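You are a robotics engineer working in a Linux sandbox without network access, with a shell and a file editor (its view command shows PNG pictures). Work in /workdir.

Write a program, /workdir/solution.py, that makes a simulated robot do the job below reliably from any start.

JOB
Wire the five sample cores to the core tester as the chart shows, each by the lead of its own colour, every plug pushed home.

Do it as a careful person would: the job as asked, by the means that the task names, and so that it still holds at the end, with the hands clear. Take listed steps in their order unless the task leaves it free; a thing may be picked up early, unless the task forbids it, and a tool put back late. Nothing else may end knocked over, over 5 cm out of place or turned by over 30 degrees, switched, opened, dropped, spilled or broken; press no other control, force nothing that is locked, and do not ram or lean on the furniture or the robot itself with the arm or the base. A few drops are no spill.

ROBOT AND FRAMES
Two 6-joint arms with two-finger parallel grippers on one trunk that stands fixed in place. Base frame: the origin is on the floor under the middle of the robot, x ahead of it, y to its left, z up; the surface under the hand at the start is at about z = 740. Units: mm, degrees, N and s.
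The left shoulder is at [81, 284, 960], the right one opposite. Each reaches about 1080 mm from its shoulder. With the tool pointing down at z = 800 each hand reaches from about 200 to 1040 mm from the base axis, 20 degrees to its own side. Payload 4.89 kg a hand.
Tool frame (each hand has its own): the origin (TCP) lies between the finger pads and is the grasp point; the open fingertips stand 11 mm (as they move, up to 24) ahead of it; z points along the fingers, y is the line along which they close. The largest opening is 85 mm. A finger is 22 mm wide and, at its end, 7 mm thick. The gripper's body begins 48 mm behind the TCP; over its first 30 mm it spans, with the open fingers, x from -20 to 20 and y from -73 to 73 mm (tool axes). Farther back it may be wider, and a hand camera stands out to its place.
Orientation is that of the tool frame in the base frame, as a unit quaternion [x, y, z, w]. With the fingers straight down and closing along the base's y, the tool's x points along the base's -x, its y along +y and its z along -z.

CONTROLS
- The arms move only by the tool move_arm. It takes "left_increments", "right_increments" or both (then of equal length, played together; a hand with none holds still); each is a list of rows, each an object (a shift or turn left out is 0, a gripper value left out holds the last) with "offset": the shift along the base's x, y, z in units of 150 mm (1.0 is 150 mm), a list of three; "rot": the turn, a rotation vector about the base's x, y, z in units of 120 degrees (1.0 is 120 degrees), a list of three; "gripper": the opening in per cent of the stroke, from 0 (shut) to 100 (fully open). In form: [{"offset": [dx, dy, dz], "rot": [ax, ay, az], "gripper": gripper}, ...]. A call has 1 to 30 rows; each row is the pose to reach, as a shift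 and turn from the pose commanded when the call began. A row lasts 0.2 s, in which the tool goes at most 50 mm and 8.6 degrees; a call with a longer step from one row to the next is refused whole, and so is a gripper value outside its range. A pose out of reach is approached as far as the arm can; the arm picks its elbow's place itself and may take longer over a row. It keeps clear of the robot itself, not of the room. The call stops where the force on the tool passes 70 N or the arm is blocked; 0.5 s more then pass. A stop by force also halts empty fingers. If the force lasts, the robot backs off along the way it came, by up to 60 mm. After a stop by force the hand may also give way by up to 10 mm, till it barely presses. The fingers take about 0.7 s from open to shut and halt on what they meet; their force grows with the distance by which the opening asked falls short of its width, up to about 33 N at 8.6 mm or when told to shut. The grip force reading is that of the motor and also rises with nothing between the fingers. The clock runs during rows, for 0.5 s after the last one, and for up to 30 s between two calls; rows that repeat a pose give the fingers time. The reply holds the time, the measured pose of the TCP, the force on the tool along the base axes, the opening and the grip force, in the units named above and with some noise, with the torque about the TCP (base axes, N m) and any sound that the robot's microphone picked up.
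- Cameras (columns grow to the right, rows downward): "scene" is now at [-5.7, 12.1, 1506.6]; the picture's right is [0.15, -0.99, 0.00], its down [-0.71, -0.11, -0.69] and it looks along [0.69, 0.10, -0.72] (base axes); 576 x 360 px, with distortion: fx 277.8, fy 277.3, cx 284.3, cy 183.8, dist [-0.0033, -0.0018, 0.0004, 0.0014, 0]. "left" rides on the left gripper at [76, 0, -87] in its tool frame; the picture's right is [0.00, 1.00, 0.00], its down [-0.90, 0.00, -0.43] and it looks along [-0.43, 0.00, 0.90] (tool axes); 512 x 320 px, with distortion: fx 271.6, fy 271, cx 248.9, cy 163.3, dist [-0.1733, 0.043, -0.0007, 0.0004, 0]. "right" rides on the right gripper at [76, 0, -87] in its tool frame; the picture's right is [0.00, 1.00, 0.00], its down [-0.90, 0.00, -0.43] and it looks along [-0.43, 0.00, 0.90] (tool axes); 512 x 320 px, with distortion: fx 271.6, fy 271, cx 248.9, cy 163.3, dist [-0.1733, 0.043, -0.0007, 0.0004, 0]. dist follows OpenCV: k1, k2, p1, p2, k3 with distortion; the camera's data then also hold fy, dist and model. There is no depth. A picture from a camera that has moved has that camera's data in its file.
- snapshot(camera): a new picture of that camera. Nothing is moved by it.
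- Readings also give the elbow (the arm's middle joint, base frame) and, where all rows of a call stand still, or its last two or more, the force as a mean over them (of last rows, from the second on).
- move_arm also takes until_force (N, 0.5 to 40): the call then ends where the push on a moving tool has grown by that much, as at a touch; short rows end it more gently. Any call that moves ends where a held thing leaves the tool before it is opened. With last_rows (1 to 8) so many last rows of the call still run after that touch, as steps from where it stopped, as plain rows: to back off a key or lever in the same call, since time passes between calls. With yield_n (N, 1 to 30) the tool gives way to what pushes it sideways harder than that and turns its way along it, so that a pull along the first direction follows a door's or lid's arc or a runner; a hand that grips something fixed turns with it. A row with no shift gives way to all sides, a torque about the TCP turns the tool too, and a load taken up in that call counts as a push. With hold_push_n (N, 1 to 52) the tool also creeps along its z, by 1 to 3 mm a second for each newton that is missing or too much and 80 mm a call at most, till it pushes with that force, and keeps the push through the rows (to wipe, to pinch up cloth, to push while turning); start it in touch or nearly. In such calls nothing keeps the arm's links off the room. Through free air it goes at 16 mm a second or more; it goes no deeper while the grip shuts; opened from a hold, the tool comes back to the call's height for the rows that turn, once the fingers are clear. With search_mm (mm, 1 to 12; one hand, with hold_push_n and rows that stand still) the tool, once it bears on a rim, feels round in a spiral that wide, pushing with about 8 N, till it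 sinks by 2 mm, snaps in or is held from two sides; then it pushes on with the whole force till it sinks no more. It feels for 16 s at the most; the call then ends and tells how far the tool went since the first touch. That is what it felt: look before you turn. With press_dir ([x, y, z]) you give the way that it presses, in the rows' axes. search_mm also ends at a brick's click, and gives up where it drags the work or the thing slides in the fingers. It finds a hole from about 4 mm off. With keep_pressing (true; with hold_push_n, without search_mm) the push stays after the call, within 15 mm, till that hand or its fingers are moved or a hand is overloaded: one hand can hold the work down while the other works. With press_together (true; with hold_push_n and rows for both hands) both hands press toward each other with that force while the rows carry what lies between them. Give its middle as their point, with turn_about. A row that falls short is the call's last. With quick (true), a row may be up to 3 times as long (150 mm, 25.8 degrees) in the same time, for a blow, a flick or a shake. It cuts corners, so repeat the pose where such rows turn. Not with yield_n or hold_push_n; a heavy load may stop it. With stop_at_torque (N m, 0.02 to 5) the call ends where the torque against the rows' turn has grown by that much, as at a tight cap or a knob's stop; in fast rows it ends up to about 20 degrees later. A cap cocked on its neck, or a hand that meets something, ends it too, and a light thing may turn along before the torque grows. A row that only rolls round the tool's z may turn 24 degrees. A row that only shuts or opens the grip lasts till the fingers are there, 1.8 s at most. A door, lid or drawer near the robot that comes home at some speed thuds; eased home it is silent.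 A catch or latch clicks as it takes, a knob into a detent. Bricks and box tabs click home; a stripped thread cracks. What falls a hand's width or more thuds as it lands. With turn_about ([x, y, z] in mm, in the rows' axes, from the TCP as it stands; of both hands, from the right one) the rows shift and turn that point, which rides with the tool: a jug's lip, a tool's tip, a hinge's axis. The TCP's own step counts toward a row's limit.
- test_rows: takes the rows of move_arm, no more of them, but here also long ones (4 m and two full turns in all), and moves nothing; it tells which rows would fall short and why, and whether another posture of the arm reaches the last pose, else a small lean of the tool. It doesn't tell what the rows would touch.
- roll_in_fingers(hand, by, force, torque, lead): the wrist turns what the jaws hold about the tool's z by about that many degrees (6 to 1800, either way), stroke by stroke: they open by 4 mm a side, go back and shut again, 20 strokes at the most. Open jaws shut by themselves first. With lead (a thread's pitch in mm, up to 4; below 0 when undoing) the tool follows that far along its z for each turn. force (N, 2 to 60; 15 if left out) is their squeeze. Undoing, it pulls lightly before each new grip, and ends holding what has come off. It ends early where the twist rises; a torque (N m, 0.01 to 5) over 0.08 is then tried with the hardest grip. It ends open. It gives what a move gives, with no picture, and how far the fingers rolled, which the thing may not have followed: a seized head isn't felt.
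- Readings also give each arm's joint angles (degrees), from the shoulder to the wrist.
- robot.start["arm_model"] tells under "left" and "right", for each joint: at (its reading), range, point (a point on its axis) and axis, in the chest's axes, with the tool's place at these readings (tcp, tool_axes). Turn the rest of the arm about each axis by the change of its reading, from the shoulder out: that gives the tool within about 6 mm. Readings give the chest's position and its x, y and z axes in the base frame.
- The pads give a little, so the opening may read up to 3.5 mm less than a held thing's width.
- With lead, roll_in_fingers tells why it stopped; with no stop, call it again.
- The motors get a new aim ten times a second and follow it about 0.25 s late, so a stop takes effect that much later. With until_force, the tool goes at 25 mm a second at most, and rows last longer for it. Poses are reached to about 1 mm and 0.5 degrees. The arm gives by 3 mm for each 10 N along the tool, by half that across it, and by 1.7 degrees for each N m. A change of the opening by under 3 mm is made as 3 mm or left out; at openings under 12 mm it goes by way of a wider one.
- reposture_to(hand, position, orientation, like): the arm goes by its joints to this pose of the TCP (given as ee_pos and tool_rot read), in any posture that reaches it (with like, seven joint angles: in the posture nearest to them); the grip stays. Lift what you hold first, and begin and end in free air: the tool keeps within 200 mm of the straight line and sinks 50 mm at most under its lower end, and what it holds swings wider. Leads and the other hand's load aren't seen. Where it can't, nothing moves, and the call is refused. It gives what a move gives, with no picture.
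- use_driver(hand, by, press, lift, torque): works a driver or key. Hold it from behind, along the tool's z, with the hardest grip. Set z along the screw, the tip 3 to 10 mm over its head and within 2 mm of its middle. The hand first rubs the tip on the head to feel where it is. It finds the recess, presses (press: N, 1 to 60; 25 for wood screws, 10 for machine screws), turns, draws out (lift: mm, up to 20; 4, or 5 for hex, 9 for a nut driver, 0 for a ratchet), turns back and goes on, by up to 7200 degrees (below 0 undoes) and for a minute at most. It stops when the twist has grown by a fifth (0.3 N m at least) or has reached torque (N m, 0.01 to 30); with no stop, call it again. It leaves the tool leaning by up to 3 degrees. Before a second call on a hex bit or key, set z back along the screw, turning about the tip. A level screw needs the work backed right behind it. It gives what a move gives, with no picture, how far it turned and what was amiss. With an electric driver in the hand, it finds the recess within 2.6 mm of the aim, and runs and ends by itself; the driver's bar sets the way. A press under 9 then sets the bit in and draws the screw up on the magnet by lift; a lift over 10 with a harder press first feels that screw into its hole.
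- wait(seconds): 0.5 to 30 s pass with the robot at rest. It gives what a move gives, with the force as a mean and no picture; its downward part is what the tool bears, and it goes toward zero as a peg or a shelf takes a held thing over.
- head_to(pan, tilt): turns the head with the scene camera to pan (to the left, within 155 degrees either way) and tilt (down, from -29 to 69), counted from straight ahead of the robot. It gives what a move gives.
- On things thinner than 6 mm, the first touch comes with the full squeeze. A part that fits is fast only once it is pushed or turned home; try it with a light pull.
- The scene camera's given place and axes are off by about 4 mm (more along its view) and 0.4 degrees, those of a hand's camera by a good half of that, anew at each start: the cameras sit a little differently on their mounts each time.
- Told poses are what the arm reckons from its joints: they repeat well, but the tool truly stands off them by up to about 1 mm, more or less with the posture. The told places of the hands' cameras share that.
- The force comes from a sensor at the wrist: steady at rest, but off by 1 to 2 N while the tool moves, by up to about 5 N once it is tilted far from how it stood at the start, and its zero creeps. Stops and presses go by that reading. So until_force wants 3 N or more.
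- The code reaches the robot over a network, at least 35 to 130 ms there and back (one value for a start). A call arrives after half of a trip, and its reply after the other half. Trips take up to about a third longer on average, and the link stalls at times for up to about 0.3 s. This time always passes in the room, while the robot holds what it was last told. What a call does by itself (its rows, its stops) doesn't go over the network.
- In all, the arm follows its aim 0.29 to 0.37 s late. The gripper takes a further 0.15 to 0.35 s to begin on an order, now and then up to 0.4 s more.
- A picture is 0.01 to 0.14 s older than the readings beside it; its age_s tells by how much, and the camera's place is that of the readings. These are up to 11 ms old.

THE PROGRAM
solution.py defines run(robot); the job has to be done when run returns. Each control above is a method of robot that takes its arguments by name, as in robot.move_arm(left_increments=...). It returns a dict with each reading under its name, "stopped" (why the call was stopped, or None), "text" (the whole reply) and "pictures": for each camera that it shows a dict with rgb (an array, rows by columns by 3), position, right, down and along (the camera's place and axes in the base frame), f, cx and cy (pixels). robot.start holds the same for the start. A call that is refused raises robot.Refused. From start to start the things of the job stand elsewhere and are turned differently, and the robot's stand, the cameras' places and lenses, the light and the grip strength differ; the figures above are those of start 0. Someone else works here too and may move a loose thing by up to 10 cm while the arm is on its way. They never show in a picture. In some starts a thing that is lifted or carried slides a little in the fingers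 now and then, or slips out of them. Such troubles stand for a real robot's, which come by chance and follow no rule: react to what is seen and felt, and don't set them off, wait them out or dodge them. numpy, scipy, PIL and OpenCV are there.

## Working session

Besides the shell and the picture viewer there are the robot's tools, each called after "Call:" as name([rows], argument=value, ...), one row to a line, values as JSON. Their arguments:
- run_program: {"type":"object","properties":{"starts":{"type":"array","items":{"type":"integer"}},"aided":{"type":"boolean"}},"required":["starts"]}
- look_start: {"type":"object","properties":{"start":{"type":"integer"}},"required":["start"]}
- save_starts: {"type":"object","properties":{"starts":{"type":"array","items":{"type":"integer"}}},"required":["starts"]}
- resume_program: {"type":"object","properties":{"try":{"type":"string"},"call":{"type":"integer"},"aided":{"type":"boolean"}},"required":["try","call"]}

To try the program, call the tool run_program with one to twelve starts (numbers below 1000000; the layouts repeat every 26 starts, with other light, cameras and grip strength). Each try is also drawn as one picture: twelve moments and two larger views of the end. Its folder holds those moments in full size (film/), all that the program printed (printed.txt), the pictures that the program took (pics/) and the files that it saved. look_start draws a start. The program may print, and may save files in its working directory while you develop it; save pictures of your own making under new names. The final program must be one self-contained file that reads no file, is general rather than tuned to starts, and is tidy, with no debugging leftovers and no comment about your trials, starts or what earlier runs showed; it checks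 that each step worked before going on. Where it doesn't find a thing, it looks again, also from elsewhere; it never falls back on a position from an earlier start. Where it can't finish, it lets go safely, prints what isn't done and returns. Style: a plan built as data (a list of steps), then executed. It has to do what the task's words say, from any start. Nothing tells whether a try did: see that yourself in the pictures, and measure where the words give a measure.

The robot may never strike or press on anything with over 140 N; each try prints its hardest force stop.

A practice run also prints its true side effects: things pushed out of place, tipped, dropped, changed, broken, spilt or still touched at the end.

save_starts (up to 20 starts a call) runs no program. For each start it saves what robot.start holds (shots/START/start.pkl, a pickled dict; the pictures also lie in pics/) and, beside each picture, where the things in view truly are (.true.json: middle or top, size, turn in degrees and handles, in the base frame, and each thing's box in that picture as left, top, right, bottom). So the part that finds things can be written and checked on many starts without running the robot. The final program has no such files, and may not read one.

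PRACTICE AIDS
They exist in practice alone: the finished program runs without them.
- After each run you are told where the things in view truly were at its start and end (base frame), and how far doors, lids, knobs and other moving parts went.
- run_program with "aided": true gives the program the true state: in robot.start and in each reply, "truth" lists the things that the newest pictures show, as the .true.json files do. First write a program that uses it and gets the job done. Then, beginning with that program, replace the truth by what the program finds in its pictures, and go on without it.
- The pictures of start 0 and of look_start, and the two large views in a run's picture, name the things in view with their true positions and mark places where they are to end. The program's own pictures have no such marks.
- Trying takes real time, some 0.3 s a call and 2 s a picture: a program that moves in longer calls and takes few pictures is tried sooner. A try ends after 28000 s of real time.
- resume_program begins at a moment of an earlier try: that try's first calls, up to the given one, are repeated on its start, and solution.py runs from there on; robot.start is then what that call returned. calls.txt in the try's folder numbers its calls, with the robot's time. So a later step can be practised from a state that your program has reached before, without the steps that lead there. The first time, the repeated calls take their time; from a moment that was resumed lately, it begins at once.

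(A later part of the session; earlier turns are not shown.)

Call:
run_program(starts=[3000,3001,3002,3003,3004,3005,3006,3007,3008,3009,3010,3011])

```text
start 3000: the program ran to its end; ended at 409 s after 205 calls; force stops 0; side effects: none; picture: runs/033_start3000/film.png
truly, at the start (base frame, mm): grey test lead middle [655.0, -41.0, 743.0]; test plug middle [598.0, 201.0, 746.0], turned 33.0 degrees; test plug middle [650.0, -297.0, 746.0], turned 176.0 degrees; green test lead middle [653.0, 66.0, 743.0]; test plug middle [695.0, 320.0, 746.0], turned -7.0 degrees; test plug middle [610.0, -189.0, 746.0], turned 170.0 degrees; brown test lead middle [761.0, -27.0, 743.0]; test plug middle [726.0, 228.0, 747.0], turned -156.0 degrees; test plug middle [779.0, -285.0, 746.0], turned 3.0 degrees; blue test lead middle [727.0, 70.0, 742.0]; test plug middle [768.0, 324.0, 746.0], turned 143.0 degrees; test plug middle [701.0, -186.0, 746.0], turned -5.0 degrees; black test lead middle [844.0, 85.0, 743.0]; test plug middle [846.0, 343.0, 746.0], turned 0.0 degrees; test plug middle [839.0, -173.0, 746.0], turned 179.0 degrees
truly, at the end (base frame, mm): grey test lead middle [734.0, 14.0, 760.0]; test plug middle [863.0, 111.0, 785.0], turned -89.0 degrees; test plug middle [863.0, -75.0, 785.0], turned -92.0 degrees; green test lead middle [762.0, 16.0, 769.0]; test plug middle [863.0, 195.0, 785.0], turned -55.0 degrees; test plug middle [863.0, -159.0, 785.0], turned -155.0 degrees; brown test lead middle [738.0, 119.0, 760.0]; test plug middle [863.0, 237.0, 785.0], turned 89.0 degrees; test plug middle [863.0, 9.0, 785.0], turned 92.0 degrees; blue test lead middle [779.0, 81.0, 774.0]; test plug middle [863.0, 279.0, 785.0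], turned -68.0 degrees; test plug middle [863.0, -117.0, 785.0], turned 121.0 degrees; black test lead middle [734.0, 53.0, 758.0]; test plug middle [863.0, 153.0, 785.0], turned 85.0 degrees; test plug middle [863.0, -33.0, 785.0], turned 96.0 degrees
The chart shows brown to 1, black to 2, grey to 3, blue to 4, green to 5.
All five cores are wired.

start 3001: the program ran to its end; ended at 469 s after 222 calls; force stops 0; side effects: none; picture: runs/033_start3001/film.png
truly, at the start (base frame, mm): grey test lead middle [644.0, 14.0, 742.0]; test plug middle [639.0, 272.0, 746.0], turned 124.0 degrees; test plug middle [650.0, -244.0, 746.0], turned 4.0 degrees; green test lead middle [705.0, 82.0, 743.0]; test plug middle [698.0, 340.0, 746.0], turned 2.0 degrees; test plug middle [709.0, -176.0, 746.0], turned -179.0 degrees; brown test lead middle [743.0, -31.0, 743.0]; test plug middle [743.0, 227.0, 746.0], turned 0.0 degrees; test plug middle [741.0, -289.0, 746.0], turned 179.0 degrees; blue test lead middle [844.0, 176.0, 742.0]; test plug middle [859.0, 434.0, 746.0], turned 52.0 degrees; test plug middle [830.0, -81.0, 746.0], turned 0.0 degrees; black test lead middle [813.0, 52.0, 743.0]; test plug middle [841.0, 308.0, 746.0], turned -6.0 degrees; test plug middle [783.0, -205.0, 746.0], turned 173.0 degrees
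truly, at the end (base frame, mm): grey test lead middle [733.0, 15.0, 761.0]; test plug middle [863.0, 111.0, 785.0], turned -58.0 degrees; test plug middle [863.0, -75.0, 785.0], turned 113.0 degrees; green test lead middle [761.0, 17.0, 769.0]; test plug middle [863.0, 195.0, 785.0], turned -74.0 degrees; test plug middle [863.0, -159.0, 785.0], turned 134.0 degrees; brown test lead middle [737.0, 119.0, 760.0]; test plug middle [863.0, 237.0, 785.0], turned 13.0 degrees; test plug middle [863.0, 9.0, 785.0], turned 110.0 degrees; blue test lead middle [786.0, 81.0, 759.0]; test plug middle [863.0, 279.0, 785.0], turned 86.0 degrees; test plug middle [863.0, -117.0, 785.0], turned 92.0 degrees; black test lead middle [734.0, 51.0, 758.0]; test plug middle [863.0, -33.0, 785.0], turned 89.0 degrees; test plug middle [863.0, 153.0, 785.0], turned 91.0 degrees
The chart shows brown to 1, black to 2, grey to 3, blue to 4, green to 5.
All five cores are wired.

start 3002: the program ran to its end; ended at 499 s after 242 calls; force stops 0; side effects: none; picture: runs/033_start3002/film.png
truly, at the start (base frame, mm): grey test lead middle [777.0, 254.0, 743.0]; test plug middle [767.0, 508.0, 746.0], turned -173.0 degrees; test plug middle [837.0, 13.0, 746.0], turned 28.0 degrees; green test lead middle [690.0, 158.0, 743.0]; test plug middle [675.0, 415.0, 746.0], turned 4.0 degrees; test plug middle [704.0, -100.0, 746.0], turned -177.0 degrees; brown test lead middle [751.0, 47.0, 744.0]; test plug middle [714.0, 302.0, 746.0], turned 12.0 degrees; test plug middle [775.0, -209.0, 746.0], turned -176.0 degrees; blue test lead middle [742.0, 129.0, 744.0]; test plug middle [720.0, 387.0, 746.0], turned 5.0 degrees; test plug middle [753.0, -128.0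, 747.0], turned -154.0 degrees; black test lead middle [770.0, 12.0, 743.0]; test plug middle [830.0, 263.0, 746.0], turned 160.0 degrees; test plug middle [732.0, -243.0, 746.0], turned -6.0 degrees
truly, at the end (base frame, mm): grey test lead middle [736.0, 129.0, 758.0]; test plug middle [863.0, 211.0, 785.0], turned -10.0 degrees; test plug middle [863.0, 25.0, 785.0], turned 92.0 degrees; green test lead middle [761.0, 117.0, 774.0]; test plug middle [863.0, 295.0, 785.0], turned -44.0 degrees; test plug middle [863.0, -59.0, 785.0], turned -104.0 degrees; brown test lead middle [740.0, 206.0, 761.0]; test plug middle [863.0, 337.0, 785.0], turned -90.0 degrees; test plug middle [863.0, 109.0, 785.0], turned -90.0 degrees; blue test lead middle [777.0, 178.0, 773.0]; test plug middle [863.0, 379.0, 785.0], turned 87.0 degrees; test plug middle [863.0, -16.0, 785.0], turned 148.0 degrees; black test lead middle [735.0, 165.0, 763.0]; test plug middle [863.0, 253.0, 785.0], turned 87.0 degrees; test plug middle [863.0, 67.0, 785.0], turned -107.0 degrees
The chart shows brown to 1, black to 2, grey to 3, blue to 4, green to 5.
All five cores are wired.

start 3003: the program ran to its end; ended at 410 s after 205 calls; force stops 0; side effects: none; picture: runs/033_start3003/film.png
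truly, at the start (base frame, mm): grey test lead middle [683.0, -59.0, 742.0]; test plug middle [657.0, 198.0, 746.0], turned 54.0 degrees; test plug middle [710.0, -315.0, 746.0], turned 9.0 degrees; green test lead middle [655.0, 36.0, 743.0]; test plug middle [619.0, 291.0, 746.0], turned 9.0 degrees; test plug middle [689.0, -220.0, 746.0], turned -172.0 degrees; brown test lead middle [713.0, 74.0, 743.0]; test plug middle [680.0, 330.0, 746.0], turned 8.0 degrees; test plug middle [745.0, -182.0, 746.0], turned -173.0 degrees; blue test lead middle [839.0, 117.0, 742.0]; test plug middle [834.0, 374.0, 746.0], turned 124.0 degrees; test plug middle [844.0, -141.0, 746.0], turned 4.0 degrees; black test lead middle [781.0, 10.0, 743.0]; test plug middle [757.0, 267.0, 746.0], turned 6.0 degrees; test plug middle [803.0, -247.0, 746.0], turned -175.0 degrees
truly, at the end (base frame, mm): grey test lead middle [733.0, 15.0, 762.0]; test plug middle [863.0, 111.0, 785.0], turned -85.0 degrees; test plug middle [863.0, -75.0, 785.0], turned -97.0 degrees; green test lead middle [761.0, 16.0, 771.0]; test plug middle [863.0, 195.0, 785.0], turned 58.0 degrees; test plug middle [863.0, -159.0, 785.0], turned -103.0 degrees; brown test lead middle [737.0, 119.0, 761.0]; test plug middle [863.0, 237.0, 785.0], turned -87.0 degrees; test plug middle [863.0, 9.0, 785.0], turned -105.0 degrees; blue test lead middle [780.0, 81.0, 770.0]; test plug middle [863.0, 279.0, 785.0], turned 66.0 degrees; test plug middle [863.0, -117.0, 785.0], turned 90.0 degrees; black test lead middle [735.0, 53.0, 757.0]; test plug middle [863.0, 153.0, 785.0], turned -86.0 degrees; test plug middle [863.0, -33.0, 785.0], turned -96.0 degrees
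The chart shows brown to 1, black to 2, grey to 3, blue to 4, green to 5.
All five cores are wired.

start 3004: the program ran to its end; ended at 510 s after 243 calls; force stops 0; side effects: none; picture: runs/033_start3004/film.png
truly, at the start (base frame, mm): grey test lead middle [637.0, 44.0, 742.0]; test plug middle [626.0, 301.0, 746.0], turned 125.0 degrees; test plug middle [648.0, -214.0, 746.0], turned 5.0 degrees; green test lead middle [739.0, 127.0, 743.0]; test plug middle [816.0, 371.0, 746.0], turned -13.0 degrees; test plug middle [700.0, -122.0, 746.0], turned -178.0 degrees; brown test lead middle [819.0, -77.0, 743.0]; test plug middle [779.0, 175.0, 746.0], turned -162.0 degrees; test plug middle [819.0, -334.0, 746.0], turned -3.0 degrees; blue test lead middle [748.0, 18.0, 743.0]; test plug middle [760.0, 274.0, 746.0], turned -13.0 degrees; test plug middle [732.0, -238.0, 746.0], turned 175.0 degrees; black test lead middle [855.0, 4.0, 743.0]; test plug middle [836.0, 261.0, 746.0], turned 4.0 degrees; test plug middle [873.0, -254.0, 746.0], turned -176.0 degrees
truly, at the end (base frame, mm): grey test lead middle [734.0, 13.0, 760.0]; test plug middle [863.0, 111.0, 785.0], turned -40.0 degrees; test plug middle [863.0, -75.0, 785.0], turned -128.0 degrees; green test lead middle [763.0, 16.0, 763.0]; test plug middle [863.0, 195.0, 785.0], turned -87.0 degrees; test plug middle [863.0, -159.0, 785.0], turned -96.0 degrees; brown test lead middle [737.0, 118.0, 758.0]; test plug middle [863.0, 237.0, 785.0], turned -89.0 degrees; test plug middle [863.0, 9.0, 785.0], turned -92.0 degrees; blue test lead middle [779.0, 81.0, 774.0]; test plug middle [863.0, 279.0, 785.0], turned -81.0 degrees; test plug middle [863.0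, -117.0, 785.0], turned -91.0 degrees; black test lead middle [734.0, 54.0, 760.0]; test plug middle [863.0, -33.0, 785.0], turned 73.0 degrees; test plug middle [863.0, 153.0, 785.0], turned 87.0 degrees
The chart shows brown to 1, black to 2, grey to 3, blue to 4, green to 5.
pick_up: the black plug is not where it was seen
All five cores are wired.

start 3005: the program ran to its end; ended at 438 s after 216 calls; force stops 0; side effects: none; picture: runs/033_start3005/film.png
truly, at the start (base frame, mm): grey test lead middle [714.0, 16.0, 743.0]; test plug middle [669.0, 267.0, 746.0], turned 177.0 degrees; test plug middle [728.0, -233.0, 746.0], turned -21.0 degrees; green test lead middle [657.0, 87.0, 743.0]; test plug middle [694.0, 333.0, 746.0], turned 4.0 degrees; test plug middle [674.0, -149.0, 746.0], turned -149.0 degrees; brown test lead middle [807.0, 15.0, 743.0]; test plug middle [837.0, 270.0, 746.0], turned -5.0 degrees; test plug middle [780.0, -240.0, 746.0], turned 173.0 degrees; blue test lead middle [779.0, 181.0, 742.0]; test plug middle [793.0, 439.0, 746.0], turned 11.0 degrees; test plug middle [766.0, -76.0, 746.0], turned 1.0 degrees; black test lead middle [806.0, 97.0, 744.0]; test plug middle [814.0, 355.0, 746.0], turned -179.0 degrees; test plug middle [818.0, -159.0, 746.0], turned 1.0 degrees
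truly, at the end (base frame, mm): grey test lead middle [733.0, 64.0, 763.0]; test plug middle [863.0, 161.0, 785.0], turned 86.0 degrees; test plug middle [863.0, -25.0, 785.0], turned 93.0 degrees; green test lead middle [762.0, 66.0, 767.0]; test plug middle [863.0, 245.0, 785.0], turned -91.0 degrees; test plug middle [863.0, -109.0, 785.0], turned -92.0 degrees; brown test lead middle [738.0, 167.0, 759.0]; test plug middle [863.0, 287.0, 785.0], turned 85.0 degrees; test plug middle [863.0, 59.0, 785.0], turned 96.0 degrees; blue test lead middle [779.0, 131.0, 772.0]; test plug middle [863.0, 329.0, 785.0], turned 89.0 degrees; test plug middle [863.0, -67.0, 785.0], turned -97.0 degrees; black test lead middle [735.0, 107.0, 757.0]; test plug middle [863.0, 203.0, 785.0], turned 90.0 degrees; test plug middle [863.0, 17.0, 785.0], turned 91.0 degrees
The chart shows brown to 1, black to 2, grey to 3, blue to 4, green to 5.
All five cores are wired.

start 3006: the program ran to its end; ended at 406 s after 205 calls; force stops 0; side effects: none; picture: runs/033_start3006/film.png
truly, at the start (base frame, mm): grey test lead middle [650.0, -94.0, 743.0]; test plug middle [670.0, 164.0, 746.0], turned 176.0 degrees; test plug middle [637.0, -351.0, 746.0], turned -3.0 degrees; green test lead middle [765.0, 152.0, 743.0]; test plug middle [770.0, 410.0, 746.0], turned -1.0 degrees; test plug middle [758.0, -106.0, 746.0], turned 178.0 degrees; brown test lead middle [711.0, 3.0, 743.0]; test plug middle [728.0, 261.0, 746.0], turned -3.0 degrees; test plug middle [693.0, -254.0, 746.0], turned 176.0 degrees; blue test lead middle [674.0, -7.0, 743.0]; test plug middle [687.0, 251.0, 746.0], turned 176.0 degrees; test plug middle [657.0, -265.0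, 746.0], turned -3.0 degrees; black test lead middle [841.0, 95.0, 743.0]; test plug middle [876.0, 351.0, 746.0], turned -7.0 degrees; test plug middle [803.0, -160.0, 746.0], turned 171.0 degrees
truly, at the end (base frame, mm): grey test lead middle [733.0, 13.0, 761.0]; test plug middle [863.0, 111.0, 785.0], turned -31.0 degrees; test plug middle [863.0, -75.0, 785.0], turned 114.0 degrees; green test lead middle [763.0, 16.0, 765.0]; test plug middle [863.0, 195.0, 785.0], turned -85.0 degrees; test plug middle [863.0, -159.0, 785.0], turned -102.0 degrees; brown test lead middle [737.0, 115.0, 760.0]; test plug middle [863.0, 237.0, 785.0], turned -85.0 degrees; test plug middle [863.0, 9.0, 785.0], turned -96.0 degrees; blue test lead middle [778.0, 81.0, 774.0]; test plug middle [863.0, 279.0, 785.0], turned -30.0 degrees; test plug middle [863.0, -117.0, 785.0], turned -102.0 degrees; black test lead middle [734.0, 54.0, 757.0]; test plug middle [863.0, 153.0, 785.0], turned 83.0 degrees; test plug middle [863.0, -33.0, 785.0], turned 96.0 degrees
The chart shows brown to 1, black to 2, grey to 3, blue to 4, green to 5.
All five cores are wired.

start 3007: the program ran to its end; ended at 892 s after 406 calls; force stops 3, the hardest at 82 N; side effects: none; picture: runs/033_start3007/film.png
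truly, at the start (base frame, mm): grey test lead middle [669.0, 138.0, 743.0]; test plug middle [670.0, 391.0, 746.0], turned 5.0 degrees; test plug middle [667.0, -114.0, 746.0], turned -167.0 degrees; green test lead middle [708.0, 122.0, 743.0]; test plug middle [705.0, 379.0, 746.0], turned 1.0 degrees; test plug middle [709.0, -137.0, 746.0], turned 180.0 degrees; brown test lead middle [684.0, 12.0, 744.0]; test plug middle [635.0, 263.0, 746.0], turned 9.0 degrees; test plug middle [701.0, -244.0, 746.0], turned -178.0 degrees; blue test lead middle [821.0, 167.0, 743.0]; test plug middle [859.0, 416.0, 746.0], turned -1.0 degrees; test plug middle [822.0, -73.0, 747.0], turned -143.0 degrees; black test lead middle [795.0, -46.0, 743.0]; test plug middle [796.0, 201.0, 747.0], turned -148.0 degrees; test plug middle [768.0, -297.0, 747.0], turned 4.0 degrees
truly, at the end (base frame, mm): grey test lead middle [739.0, 97.0, 763.0]; test plug middle [863.0, 161.0, 785.0], turned -79.0 degrees; test plug middle [863.0, -25.0, 785.0], turned 97.0 degrees; green test lead middle [762.0, 74.0, 767.0]; test plug middle [863.0, 245.0, 785.0], turned -90.0 degrees; test plug middle [863.0, -109.0, 785.0], turned 116.0 degrees; brown test lead middle [737.0, 176.0, 759.0]; test plug middle [863.0, 287.0, 785.0], turned -88.0 degrees; test plug middle [863.0, 59.0, 785.0], turned -92.0 degrees; blue test lead middle [775.0, 134.0, 777.0]; test plug middle [863.0, -67.0, 785.0], turned 85.0 degrees; test plug middle [863.0, 329.0, 785.0], turned 78.0 degrees; black test lead middle [744.0, 90.0, 775.0]; test plug middle [863.0, 203.0, 785.0], turned -87.0 degrees; test plug middle [863.0, 17.0, 785.0], turned 89.0 degrees
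The chart shows brown to 1, black to 2, grey to 3, blue to 4, green to 5.
survey_bench: the right hand fell short
survey_bench: stopped in row 2 (right hand): the force on the tool passed its limit at 71 N (the readings are from after the stop); the commanded pose is now the measured one
survey_bench: the right hand fell short
survey_bench: stopped in row 2 (right hand): the force on the tool passed its limit at 74 N (the readings are from after the stop); the commanded pose is now the measured one
survey_bench: the right hand fell short
survey_bench: stopped in row 5 (right hand): the force on the tool passed its limit at 82 N (the readings are from after the stop); the commanded pose is now the measured one
survey_bench: the right hand fell short
take_seated: the black plug is not held alone: the fingers shut to 0 mm
measure_grips: the black plug sits badly in the right hand
All five cores are wired.

start 3008: the program ran to its end; ended at 502 s after 243 calls; force stops 0; side effects: none; picture: runs/033_start3008/film.png
truly, at the start (base frame, mm): grey test lead middle [684.0, -70.0, 743.0]; test plug middle [645.0, 185.0, 746.0], turned 4.0 degrees; test plug middle [706.0, -327.0, 746.0], turned 177.0 degrees; green test lead middle [673.0, -45.0, 743.0]; test plug middle [706.0, 201.0, 746.0], turned 11.0 degrees; test plug middle [640.0, -293.0, 746.0], turned -175.0 degrees; brown test lead middle [838.0, -116.0, 743.0]; test plug middle [843.0, 141.0, 746.0], turned -1.0 degrees; test plug middle [832.0, -374.0, 746.0], turned 178.0 degrees; blue test lead middle [799.0, 86.0, 743.0]; test plug middle [858.0, 333.0, 746.0], turned -8.0 degrees; test plug middle [780.0, -163.0, 746.0], turned -170.0 degrees; black test lead middle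 [824.0, -11.0, 743.0]; test plug middle [820.0, 246.0, 746.0], turned 1.0 degrees; test plug middle [819.0, -269.0, 746.0], turned 178.0 degrees
truly, at the end (base frame, mm): grey test lead middle [733.0, -35.0, 762.0]; test plug middle [863.0, 61.0, 785.0], turned -14.0 degrees; test plug middle [863.0, -125.0, 785.0], turned 128.0 degrees; green test lead middle [762.0, -34.0, 767.0]; test plug middle [863.0, 145.0, 785.0], turned -59.0 degrees; test plug middle [863.0, -209.0, 785.0], turned -97.0 degrees; brown test lead middle [737.0, 65.0, 761.0]; test plug middle [863.0, -41.0, 785.0], turned 90.0 degrees; test plug middle [863.0, 187.0, 785.0], turned 90.0 degrees; blue test lead middle [785.0, 31.0, 758.0]; test plug middle [863.0, 229.0, 785.0], turned -78.0 degrees; test plug middle [863.0, -167.0, 785.0], turned -100.0 degrees; black test lead middle [734.0, 6.0, 758.0]; test plug middle [863.0, 103.0, 785.0], turned -83.0 degrees; test plug middle [863.0, -83.0, 785.0], turned 94.0 degrees
The chart shows brown to 1, black to 2, grey to 3, blue to 4, green to 5.
All five cores are wired.

start 3009: the program ran to its end; ended at 431 s after 221 calls; force stops 0; side effects: none; picture: runs/033_start3009/film.png
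truly, at the start (base frame, mm): grey test lead middle [625.0, -14.0, 742.0]; test plug middle [605.0, 243.0, 746.0], turned 127.0 degrees; test plug middle [645.0, -271.0, 746.0], turned 7.0 degrees; green test lead middle [824.0, 196.0, 743.0]; test plug middle [808.0, 453.0, 746.0], turned 4.0 degrees; test plug middle [837.0, -62.0, 746.0], turned -177.0 degrees; brown test lead middle [780.0, -38.0, 743.0]; test plug middle [741.0, 217.0, 746.0], turned 9.0 degrees; test plug middle [817.0, -294.0, 746.0], turned -172.0 degrees; blue test lead middle [687.0, 24.0, 742.0]; test plug middle [645.0, 278.0, 746.0], turned 132.0 degrees; test plug middle [728.0, -231.0, 746.0], turned 12.0 degrees; black test lead middle [806.0, 69.0, 743.0]; test plug middle [801.0, 327.0, 746.0], turned 1.0 degrees; test plug middle [808.0, -189.0, 746.0], turned -180.0 degrees
truly, at the end (base frame, mm): grey test lead middle [734.0, 15.0, 760.0]; test plug middle [863.0, 111.0, 785.0], turned 81.0 degrees; test plug middle [863.0, -75.0, 785.0], turned -95.0 degrees; green test lead middle [765.0, 16.0, 759.0]; test plug middle [863.0, 195.0, 785.0], turned -61.0 degrees; test plug middle [863.0, -159.0, 785.0], turned 96.0 degrees; brown test lead middle [737.0, 119.0, 760.0]; test plug middle [863.0, 237.0, 785.0], turned 26.0 degrees; test plug middle [863.0, 9.0, 785.0], turned -98.0 degrees; blue test lead middle [778.0, 81.0, 774.0]; test plug middle [863.0, 279.0, 785.0], turned -82.0 degrees; test plug middle [863.0, -117.0, 785.0], turned 99.0 degrees; black test lead middle [733.0, 53.0, 759.0]; test plug middle [863.0, 153.0, 785.0], turned -85.0 degrees; test plug middle [863.0, -33.0, 785.0], turned -95.0 degrees
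The chart shows brown to 1, black to 2, grey to 3, blue to 4, green to 5.
All five cores are wired.

start 3010: the program ran to its end; ended at 417 s after 200 calls; force stops 0; side effects: none; picture: runs/033_start3010/film.png
truly, at the start (base frame, mm): grey test lead middle [623.0, -99.0, 742.0]; test plug middle [637.0, 158.0, 746.0], turned 119.0 degrees; test plug middle [609.0, -357.0, 746.0], turned -1.0 degrees; green test lead middle [702.0, 56.0, 743.0]; test plug middle [703.0, 314.0, 746.0], turned 0.0 degrees; test plug middle [700.0, -202.0, 746.0], turned 179.0 degrees; brown test lead middle [825.0, -74.0, 744.0]; test plug middle [753.0, 173.0, 746.0], turned 11.0 degrees; test plug middle [869.0, -327.0, 746.0], turned -169.0 degrees; blue test lead middle [834.0, 131.0, 743.0]; test plug middle [857.0, 384.0, 746.0], turned 3.0 degrees; test plug middle [777.0, -120.0, 746.0], turned 169.0 degrees; black test lead middle [751.0, -68.0, 744.0]; test plug middle [819.0, 172.0, 746.0], turned -8.0 degrees; test plug middle [770.0, -303.0, 746.0], turned -150.0 degrees
truly, at the end (base frame, mm): grey test lead middle [733.0, -35.0, 762.0]; test plug middle [863.0, 61.0, 785.0], turned 41.0 degrees; test plug middle [863.0, -125.0, 785.0], turned 95.0 degrees; green test lead middle [761.0, -33.0, 771.0]; test plug middle [863.0, 145.0, 785.0], turned -71.0 degrees; test plug middle [863.0, -209.0, 785.0], turned 106.0 degrees; brown test lead middle [737.0, 70.0, 760.0]; test plug middle [863.0, 187.0, 785.0], turned -83.0 degrees; test plug middle [863.0, -41.0, 785.0], turned -98.0 degrees; blue test lead middle [779.0, 31.0, 772.0]; test plug middle [863.0, 229.0, 785.0], turned -85.0 degrees; test plug middle [863.0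, -167.0, 785.0], turned -128.0 degrees; black test lead middle [734.0, 8.0, 758.0]; test plug middle [863.0, 103.0, 785.0], turned 83.0 degrees; test plug middle [863.0, -83.0, 785.0], turned -91.0 degrees
The chart shows brown to 1, black to 2, grey to 3, blue to 4, green to 5.
All five cores are wired.

start 3011: the program ran to its end; ended at 398 s after 195 calls; force stops 0; side effects: none; picture: runs/033_start3011/film.png
truly, at the start (base frame, mm): grey test lead middle [624.0, 6.0, 742.0]; test plug middle [606.0, 263.0, 746.0], turned 59.0 degrees; test plug middle [641.0, -251.0, 746.0], turned 7.0 degrees; green test lead middle [649.0, 83.0, 743.0]; test plug middle [644.0, 340.0, 746.0], turned 1.0 degrees; test plug middle [651.0, -175.0, 746.0], turned -180.0 degrees; brown test lead middle [725.0, 2.0, 744.0]; test plug middle [801.0, 243.0, 750.0], turned -15.0 degrees; test plug middle [698.0, -254.0, 746.0], turned 175.0 degrees; blue test lead middle [746.0, 94.0, 743.0]; test plug middle [727.0, 351.0, 746.0], turned 3.0 degrees; test plug middle [762.0, -164.0, 746.0], turned -177.0 degrees; black test lead middle [829.0, 23.0, 743.0]; test plug middle [812.0, 281.0, 746.0], turned 4.0 degrees; test plug middle [846.0, -234.0, 746.0], turned -177.0 degrees
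truly, at the end (base frame, mm): grey test lead middle [734.0, 14.0, 760.0]; test plug middle [863.0, 111.0, 785.0], turned -4.0 degrees; test plug middle [863.0, -75.0, 785.0], turned -113.0 degrees; green test lead middle [762.0, 16.0, 769.0]; test plug middle [863.0, 195.0, 785.0], turned -81.0 degrees; test plug middle [863.0, -159.0, 785.0], turned -119.0 degrees; brown test lead middle [739.0, 129.0, 761.0]; test plug middle [863.0, 237.0, 785.0], turned 96.0 degrees; test plug middle [863.0, 9.0, 785.0], turned 67.0 degrees; blue test lead middle [779.0, 81.0, 775.0]; test plug middle [863.0, 279.0, 785.0], turned -35.0 degrees; test plug middle [863.0, -117.0, 785.0], turned 111.0 degrees; black test lead middle [734.0, 54.0, 758.0]; test plug middle [863.0, 153.0, 785.0], turned -62.0 degrees; test plug middle [863.0, -33.0, 785.0], turned -97.0 degrees
The chart shows brown to 1, black to 2, grey to 3, blue to 4, green to 5.
All five cores are wired.
```

View /workdir/runs/033_start3007/film.png

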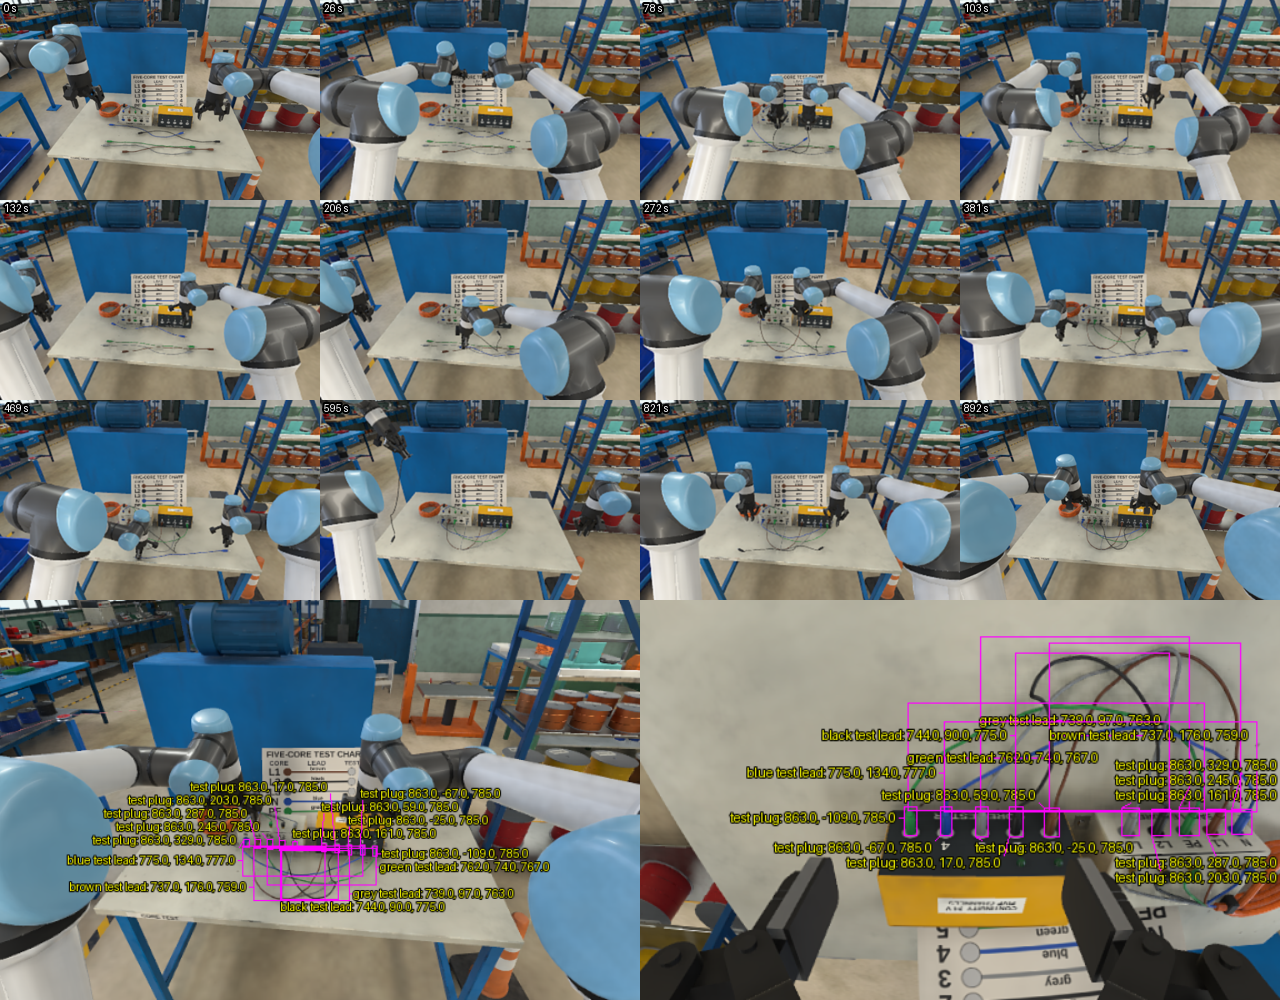

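```bash
cd /workdir; ls runs/033_start3007 runs/033_start3007/film; ls runs/033_start3007/pics | head -80 | tr '\n' ' '; sed -n 1,140p runs/033_start3007/calls.txt | awk '{printf "%s|", $0}' | cut -c1-3500
```

```text
runs/033_start3007:
calls.txt
film
film.png
pics
printed.txt
solution.py

runs/033_start3007/film:
00_0s.png
01_26s.png
02_78s.png
03_103s.png
04_132s.png
05_206s.png
06_272s.png
07_381s.png
08_469s.png
09_595s.png
10_821s.png
11_892s.png
000_left.json 000_left.png 000_right.json 000_right.png 000_scene.json 000_scene.png 003_left.json 003_left.png 004_right.json 004_right.png 007_left.json 007_left.png 008_right.json 008_right.png 010_right.json 010_right.png 011_left.json 011_left.png 013_left.json 013_left.png 014_right.json 014_right.png 017_left.json 017_left.png 018_right.json 018_right.png 020_left.json 020_left.png 021_right.json 021_right.png 023_left.json 023_left.png 024_right.json 024_right.png 028_left.json 028_left.png 029_right.json 029_right.png 033_left.json 033_left.png 034_right.json 034_right.png 036_left.json 036_left.png 037_right.json 037_right.png 040_left.json 040_left.png 045_right.json 045_right.png 055_left.json 055_left.png 056_right.json 056_right.png 059_left.json 059_left.png 060_right.json 060_right.png 075_left.json 075_left.png 076_right.json 076_right.png 078_left.json 078_left.png 079_right.json 079_right.png 082_right.json 082_right.png 101_left.json 101_left.png 102_right.json 102_right.png 107_left.json 107_left.png 108_right.json 108_right.png 110_left.json 110_left.png 111_right.json 111_right.png 1 2.3 s move_arm|2 3.9 s move_arm|3 4.0 s snapshot|4 4.0 s snapshot|5 6.5 s move_arm|6 6.5 s snapshot|7 6.6 s snapshot|8 8.7 s move_arm|9 8.8 s snapshot|10 9.0 s snapshot|11 11.3 s move_arm|12 11.3 s snapshot|13 11.4 s snapshot|14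 13.5 s move_arm|15 13.6 s snapshot|16 13.6 s snapshot|17 15.5 s move_arm|18 15.6 s snapshot|19 15.6 s snapshot|20 17.6 s move_arm|21 17.6 s snapshot|22 17.7 s snapshot|23 19.7 s move_arm|24 23.2 s move_arm|25 23.2 s snapshot|26 26.4 s snapshot|27 32.0 s move_arm|28 32.1 s snapshot|29 32.1 s snapshot|30 34.7 s move_arm|31 34.7 s snapshot|32 34.8 s snapshot|33 41.7 s move_arm|34 41.7 s snapshot|35 42.7 s move_arm|36 45.8 s move_arm|37 47.3 s move_arm|38 47.4 s snapshot|39 48.5 s move_arm|40 51.3 s move_arm|41 53.4 s move_arm|42 54.6 s move_arm|43 56.3 s move_arm|44 72.5 s move_arm|45 76.4 s move_arm|46 76.5 s snapshot|47 76.5 s snapshot|48 78.4 s move_arm|49 78.5 s snapshot|50 78.5 s snapshot|51 81.1 s move_arm|52 84.6 s move_arm|53 88.1 s move_arm|54 90.5 s move_arm|55 92.4 s move_arm|56 94.8 s move_arm|57 96.7 s move_arm|58 99.6 s move_arm|59 101.4 s move_arm|60 103.5 s move_arm|61 103.5 s snapshot|62 103.6 s snapshot|63 105.3 s move_arm|64 105.3 s snapshot|65 105.4 s snapshot|66 111.1 s move_arm|67 111.2 s snapshot|68 112.1 s move_arm|69 115.8 s move_arm|70 117.3 s move_arm|71 118.5 s move_arm|72 124.4 s move_arm|73 126.1 s move_arm|74 129.1 s move_arm|75 131.8 s move_arm|76 136.7 s move_arm|77 138.0 s move_arm|78 139.1 s move_arm|79 140.2 s move_arm|80 141.3 s move_arm|81 142.4 s move_arm|82 142.5 s snapshot|83 142.5 s snapshot|84 144.2 s move_arm|85 146.1 s move_arm|86 148.0 s move_arm|87 148.2 s snapshot|88 148.3 s snapshot|89 150.8 s move_arm|90 150.9 s snapshot|91 150.9 s snapshot|92 158.4 s move_arm|93 158.5 s snapshot|94 159.4 s move_arm|95 162.3 s move_arm|96 163.7 s move_arm|97 165.7 s move_arm|98 184.6 s move_arm|99 188.0 s move_arm|100 191.7 s move_arm|101 195.2 s wait|102 202.0 s move_arm|103 205.6 s move_arm|104 208.4 s move_arm|105 210.0 s move_arm|106 212.1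 s move_arm|107 213.9 s move_arm|108 218.8 s move_arm|109 218.9 s snapshot|110 219.0 s snapshot|111 221.5 s move_arm|112 221.6 s snapshot|113 221.7 s snapshot|114 227.8 s move_arm|115 227.9 s snapshot|116 228.8 s move_arm|117 231.9 s move_arm|118 233.4 s move_arm|119 233.4 s snapshot|120 234.4 s move_arm|121 237.6 s move_arm|122 239.0 s move_arm|123 241.1 s move_arm|124 243.2 s move_arm|125 244.0 s move_arm|126 244.9 s move_arm|127 246.3 s move_arm|128 247.6 s move_arm|129 253.6 s move_arm|130 271.6 s move_arm|131 275.4 s move_arm|132 275.5 s snapshot|133 275.6 s snapshot|134 277.5 s move_arm|135 277.6 s snapshot|136 277.6 s snapshot|137 280.2 s move_arm|138 283.9 s move_arm|139 287.5 s move_arm|140 290.0 s move_arm|
```

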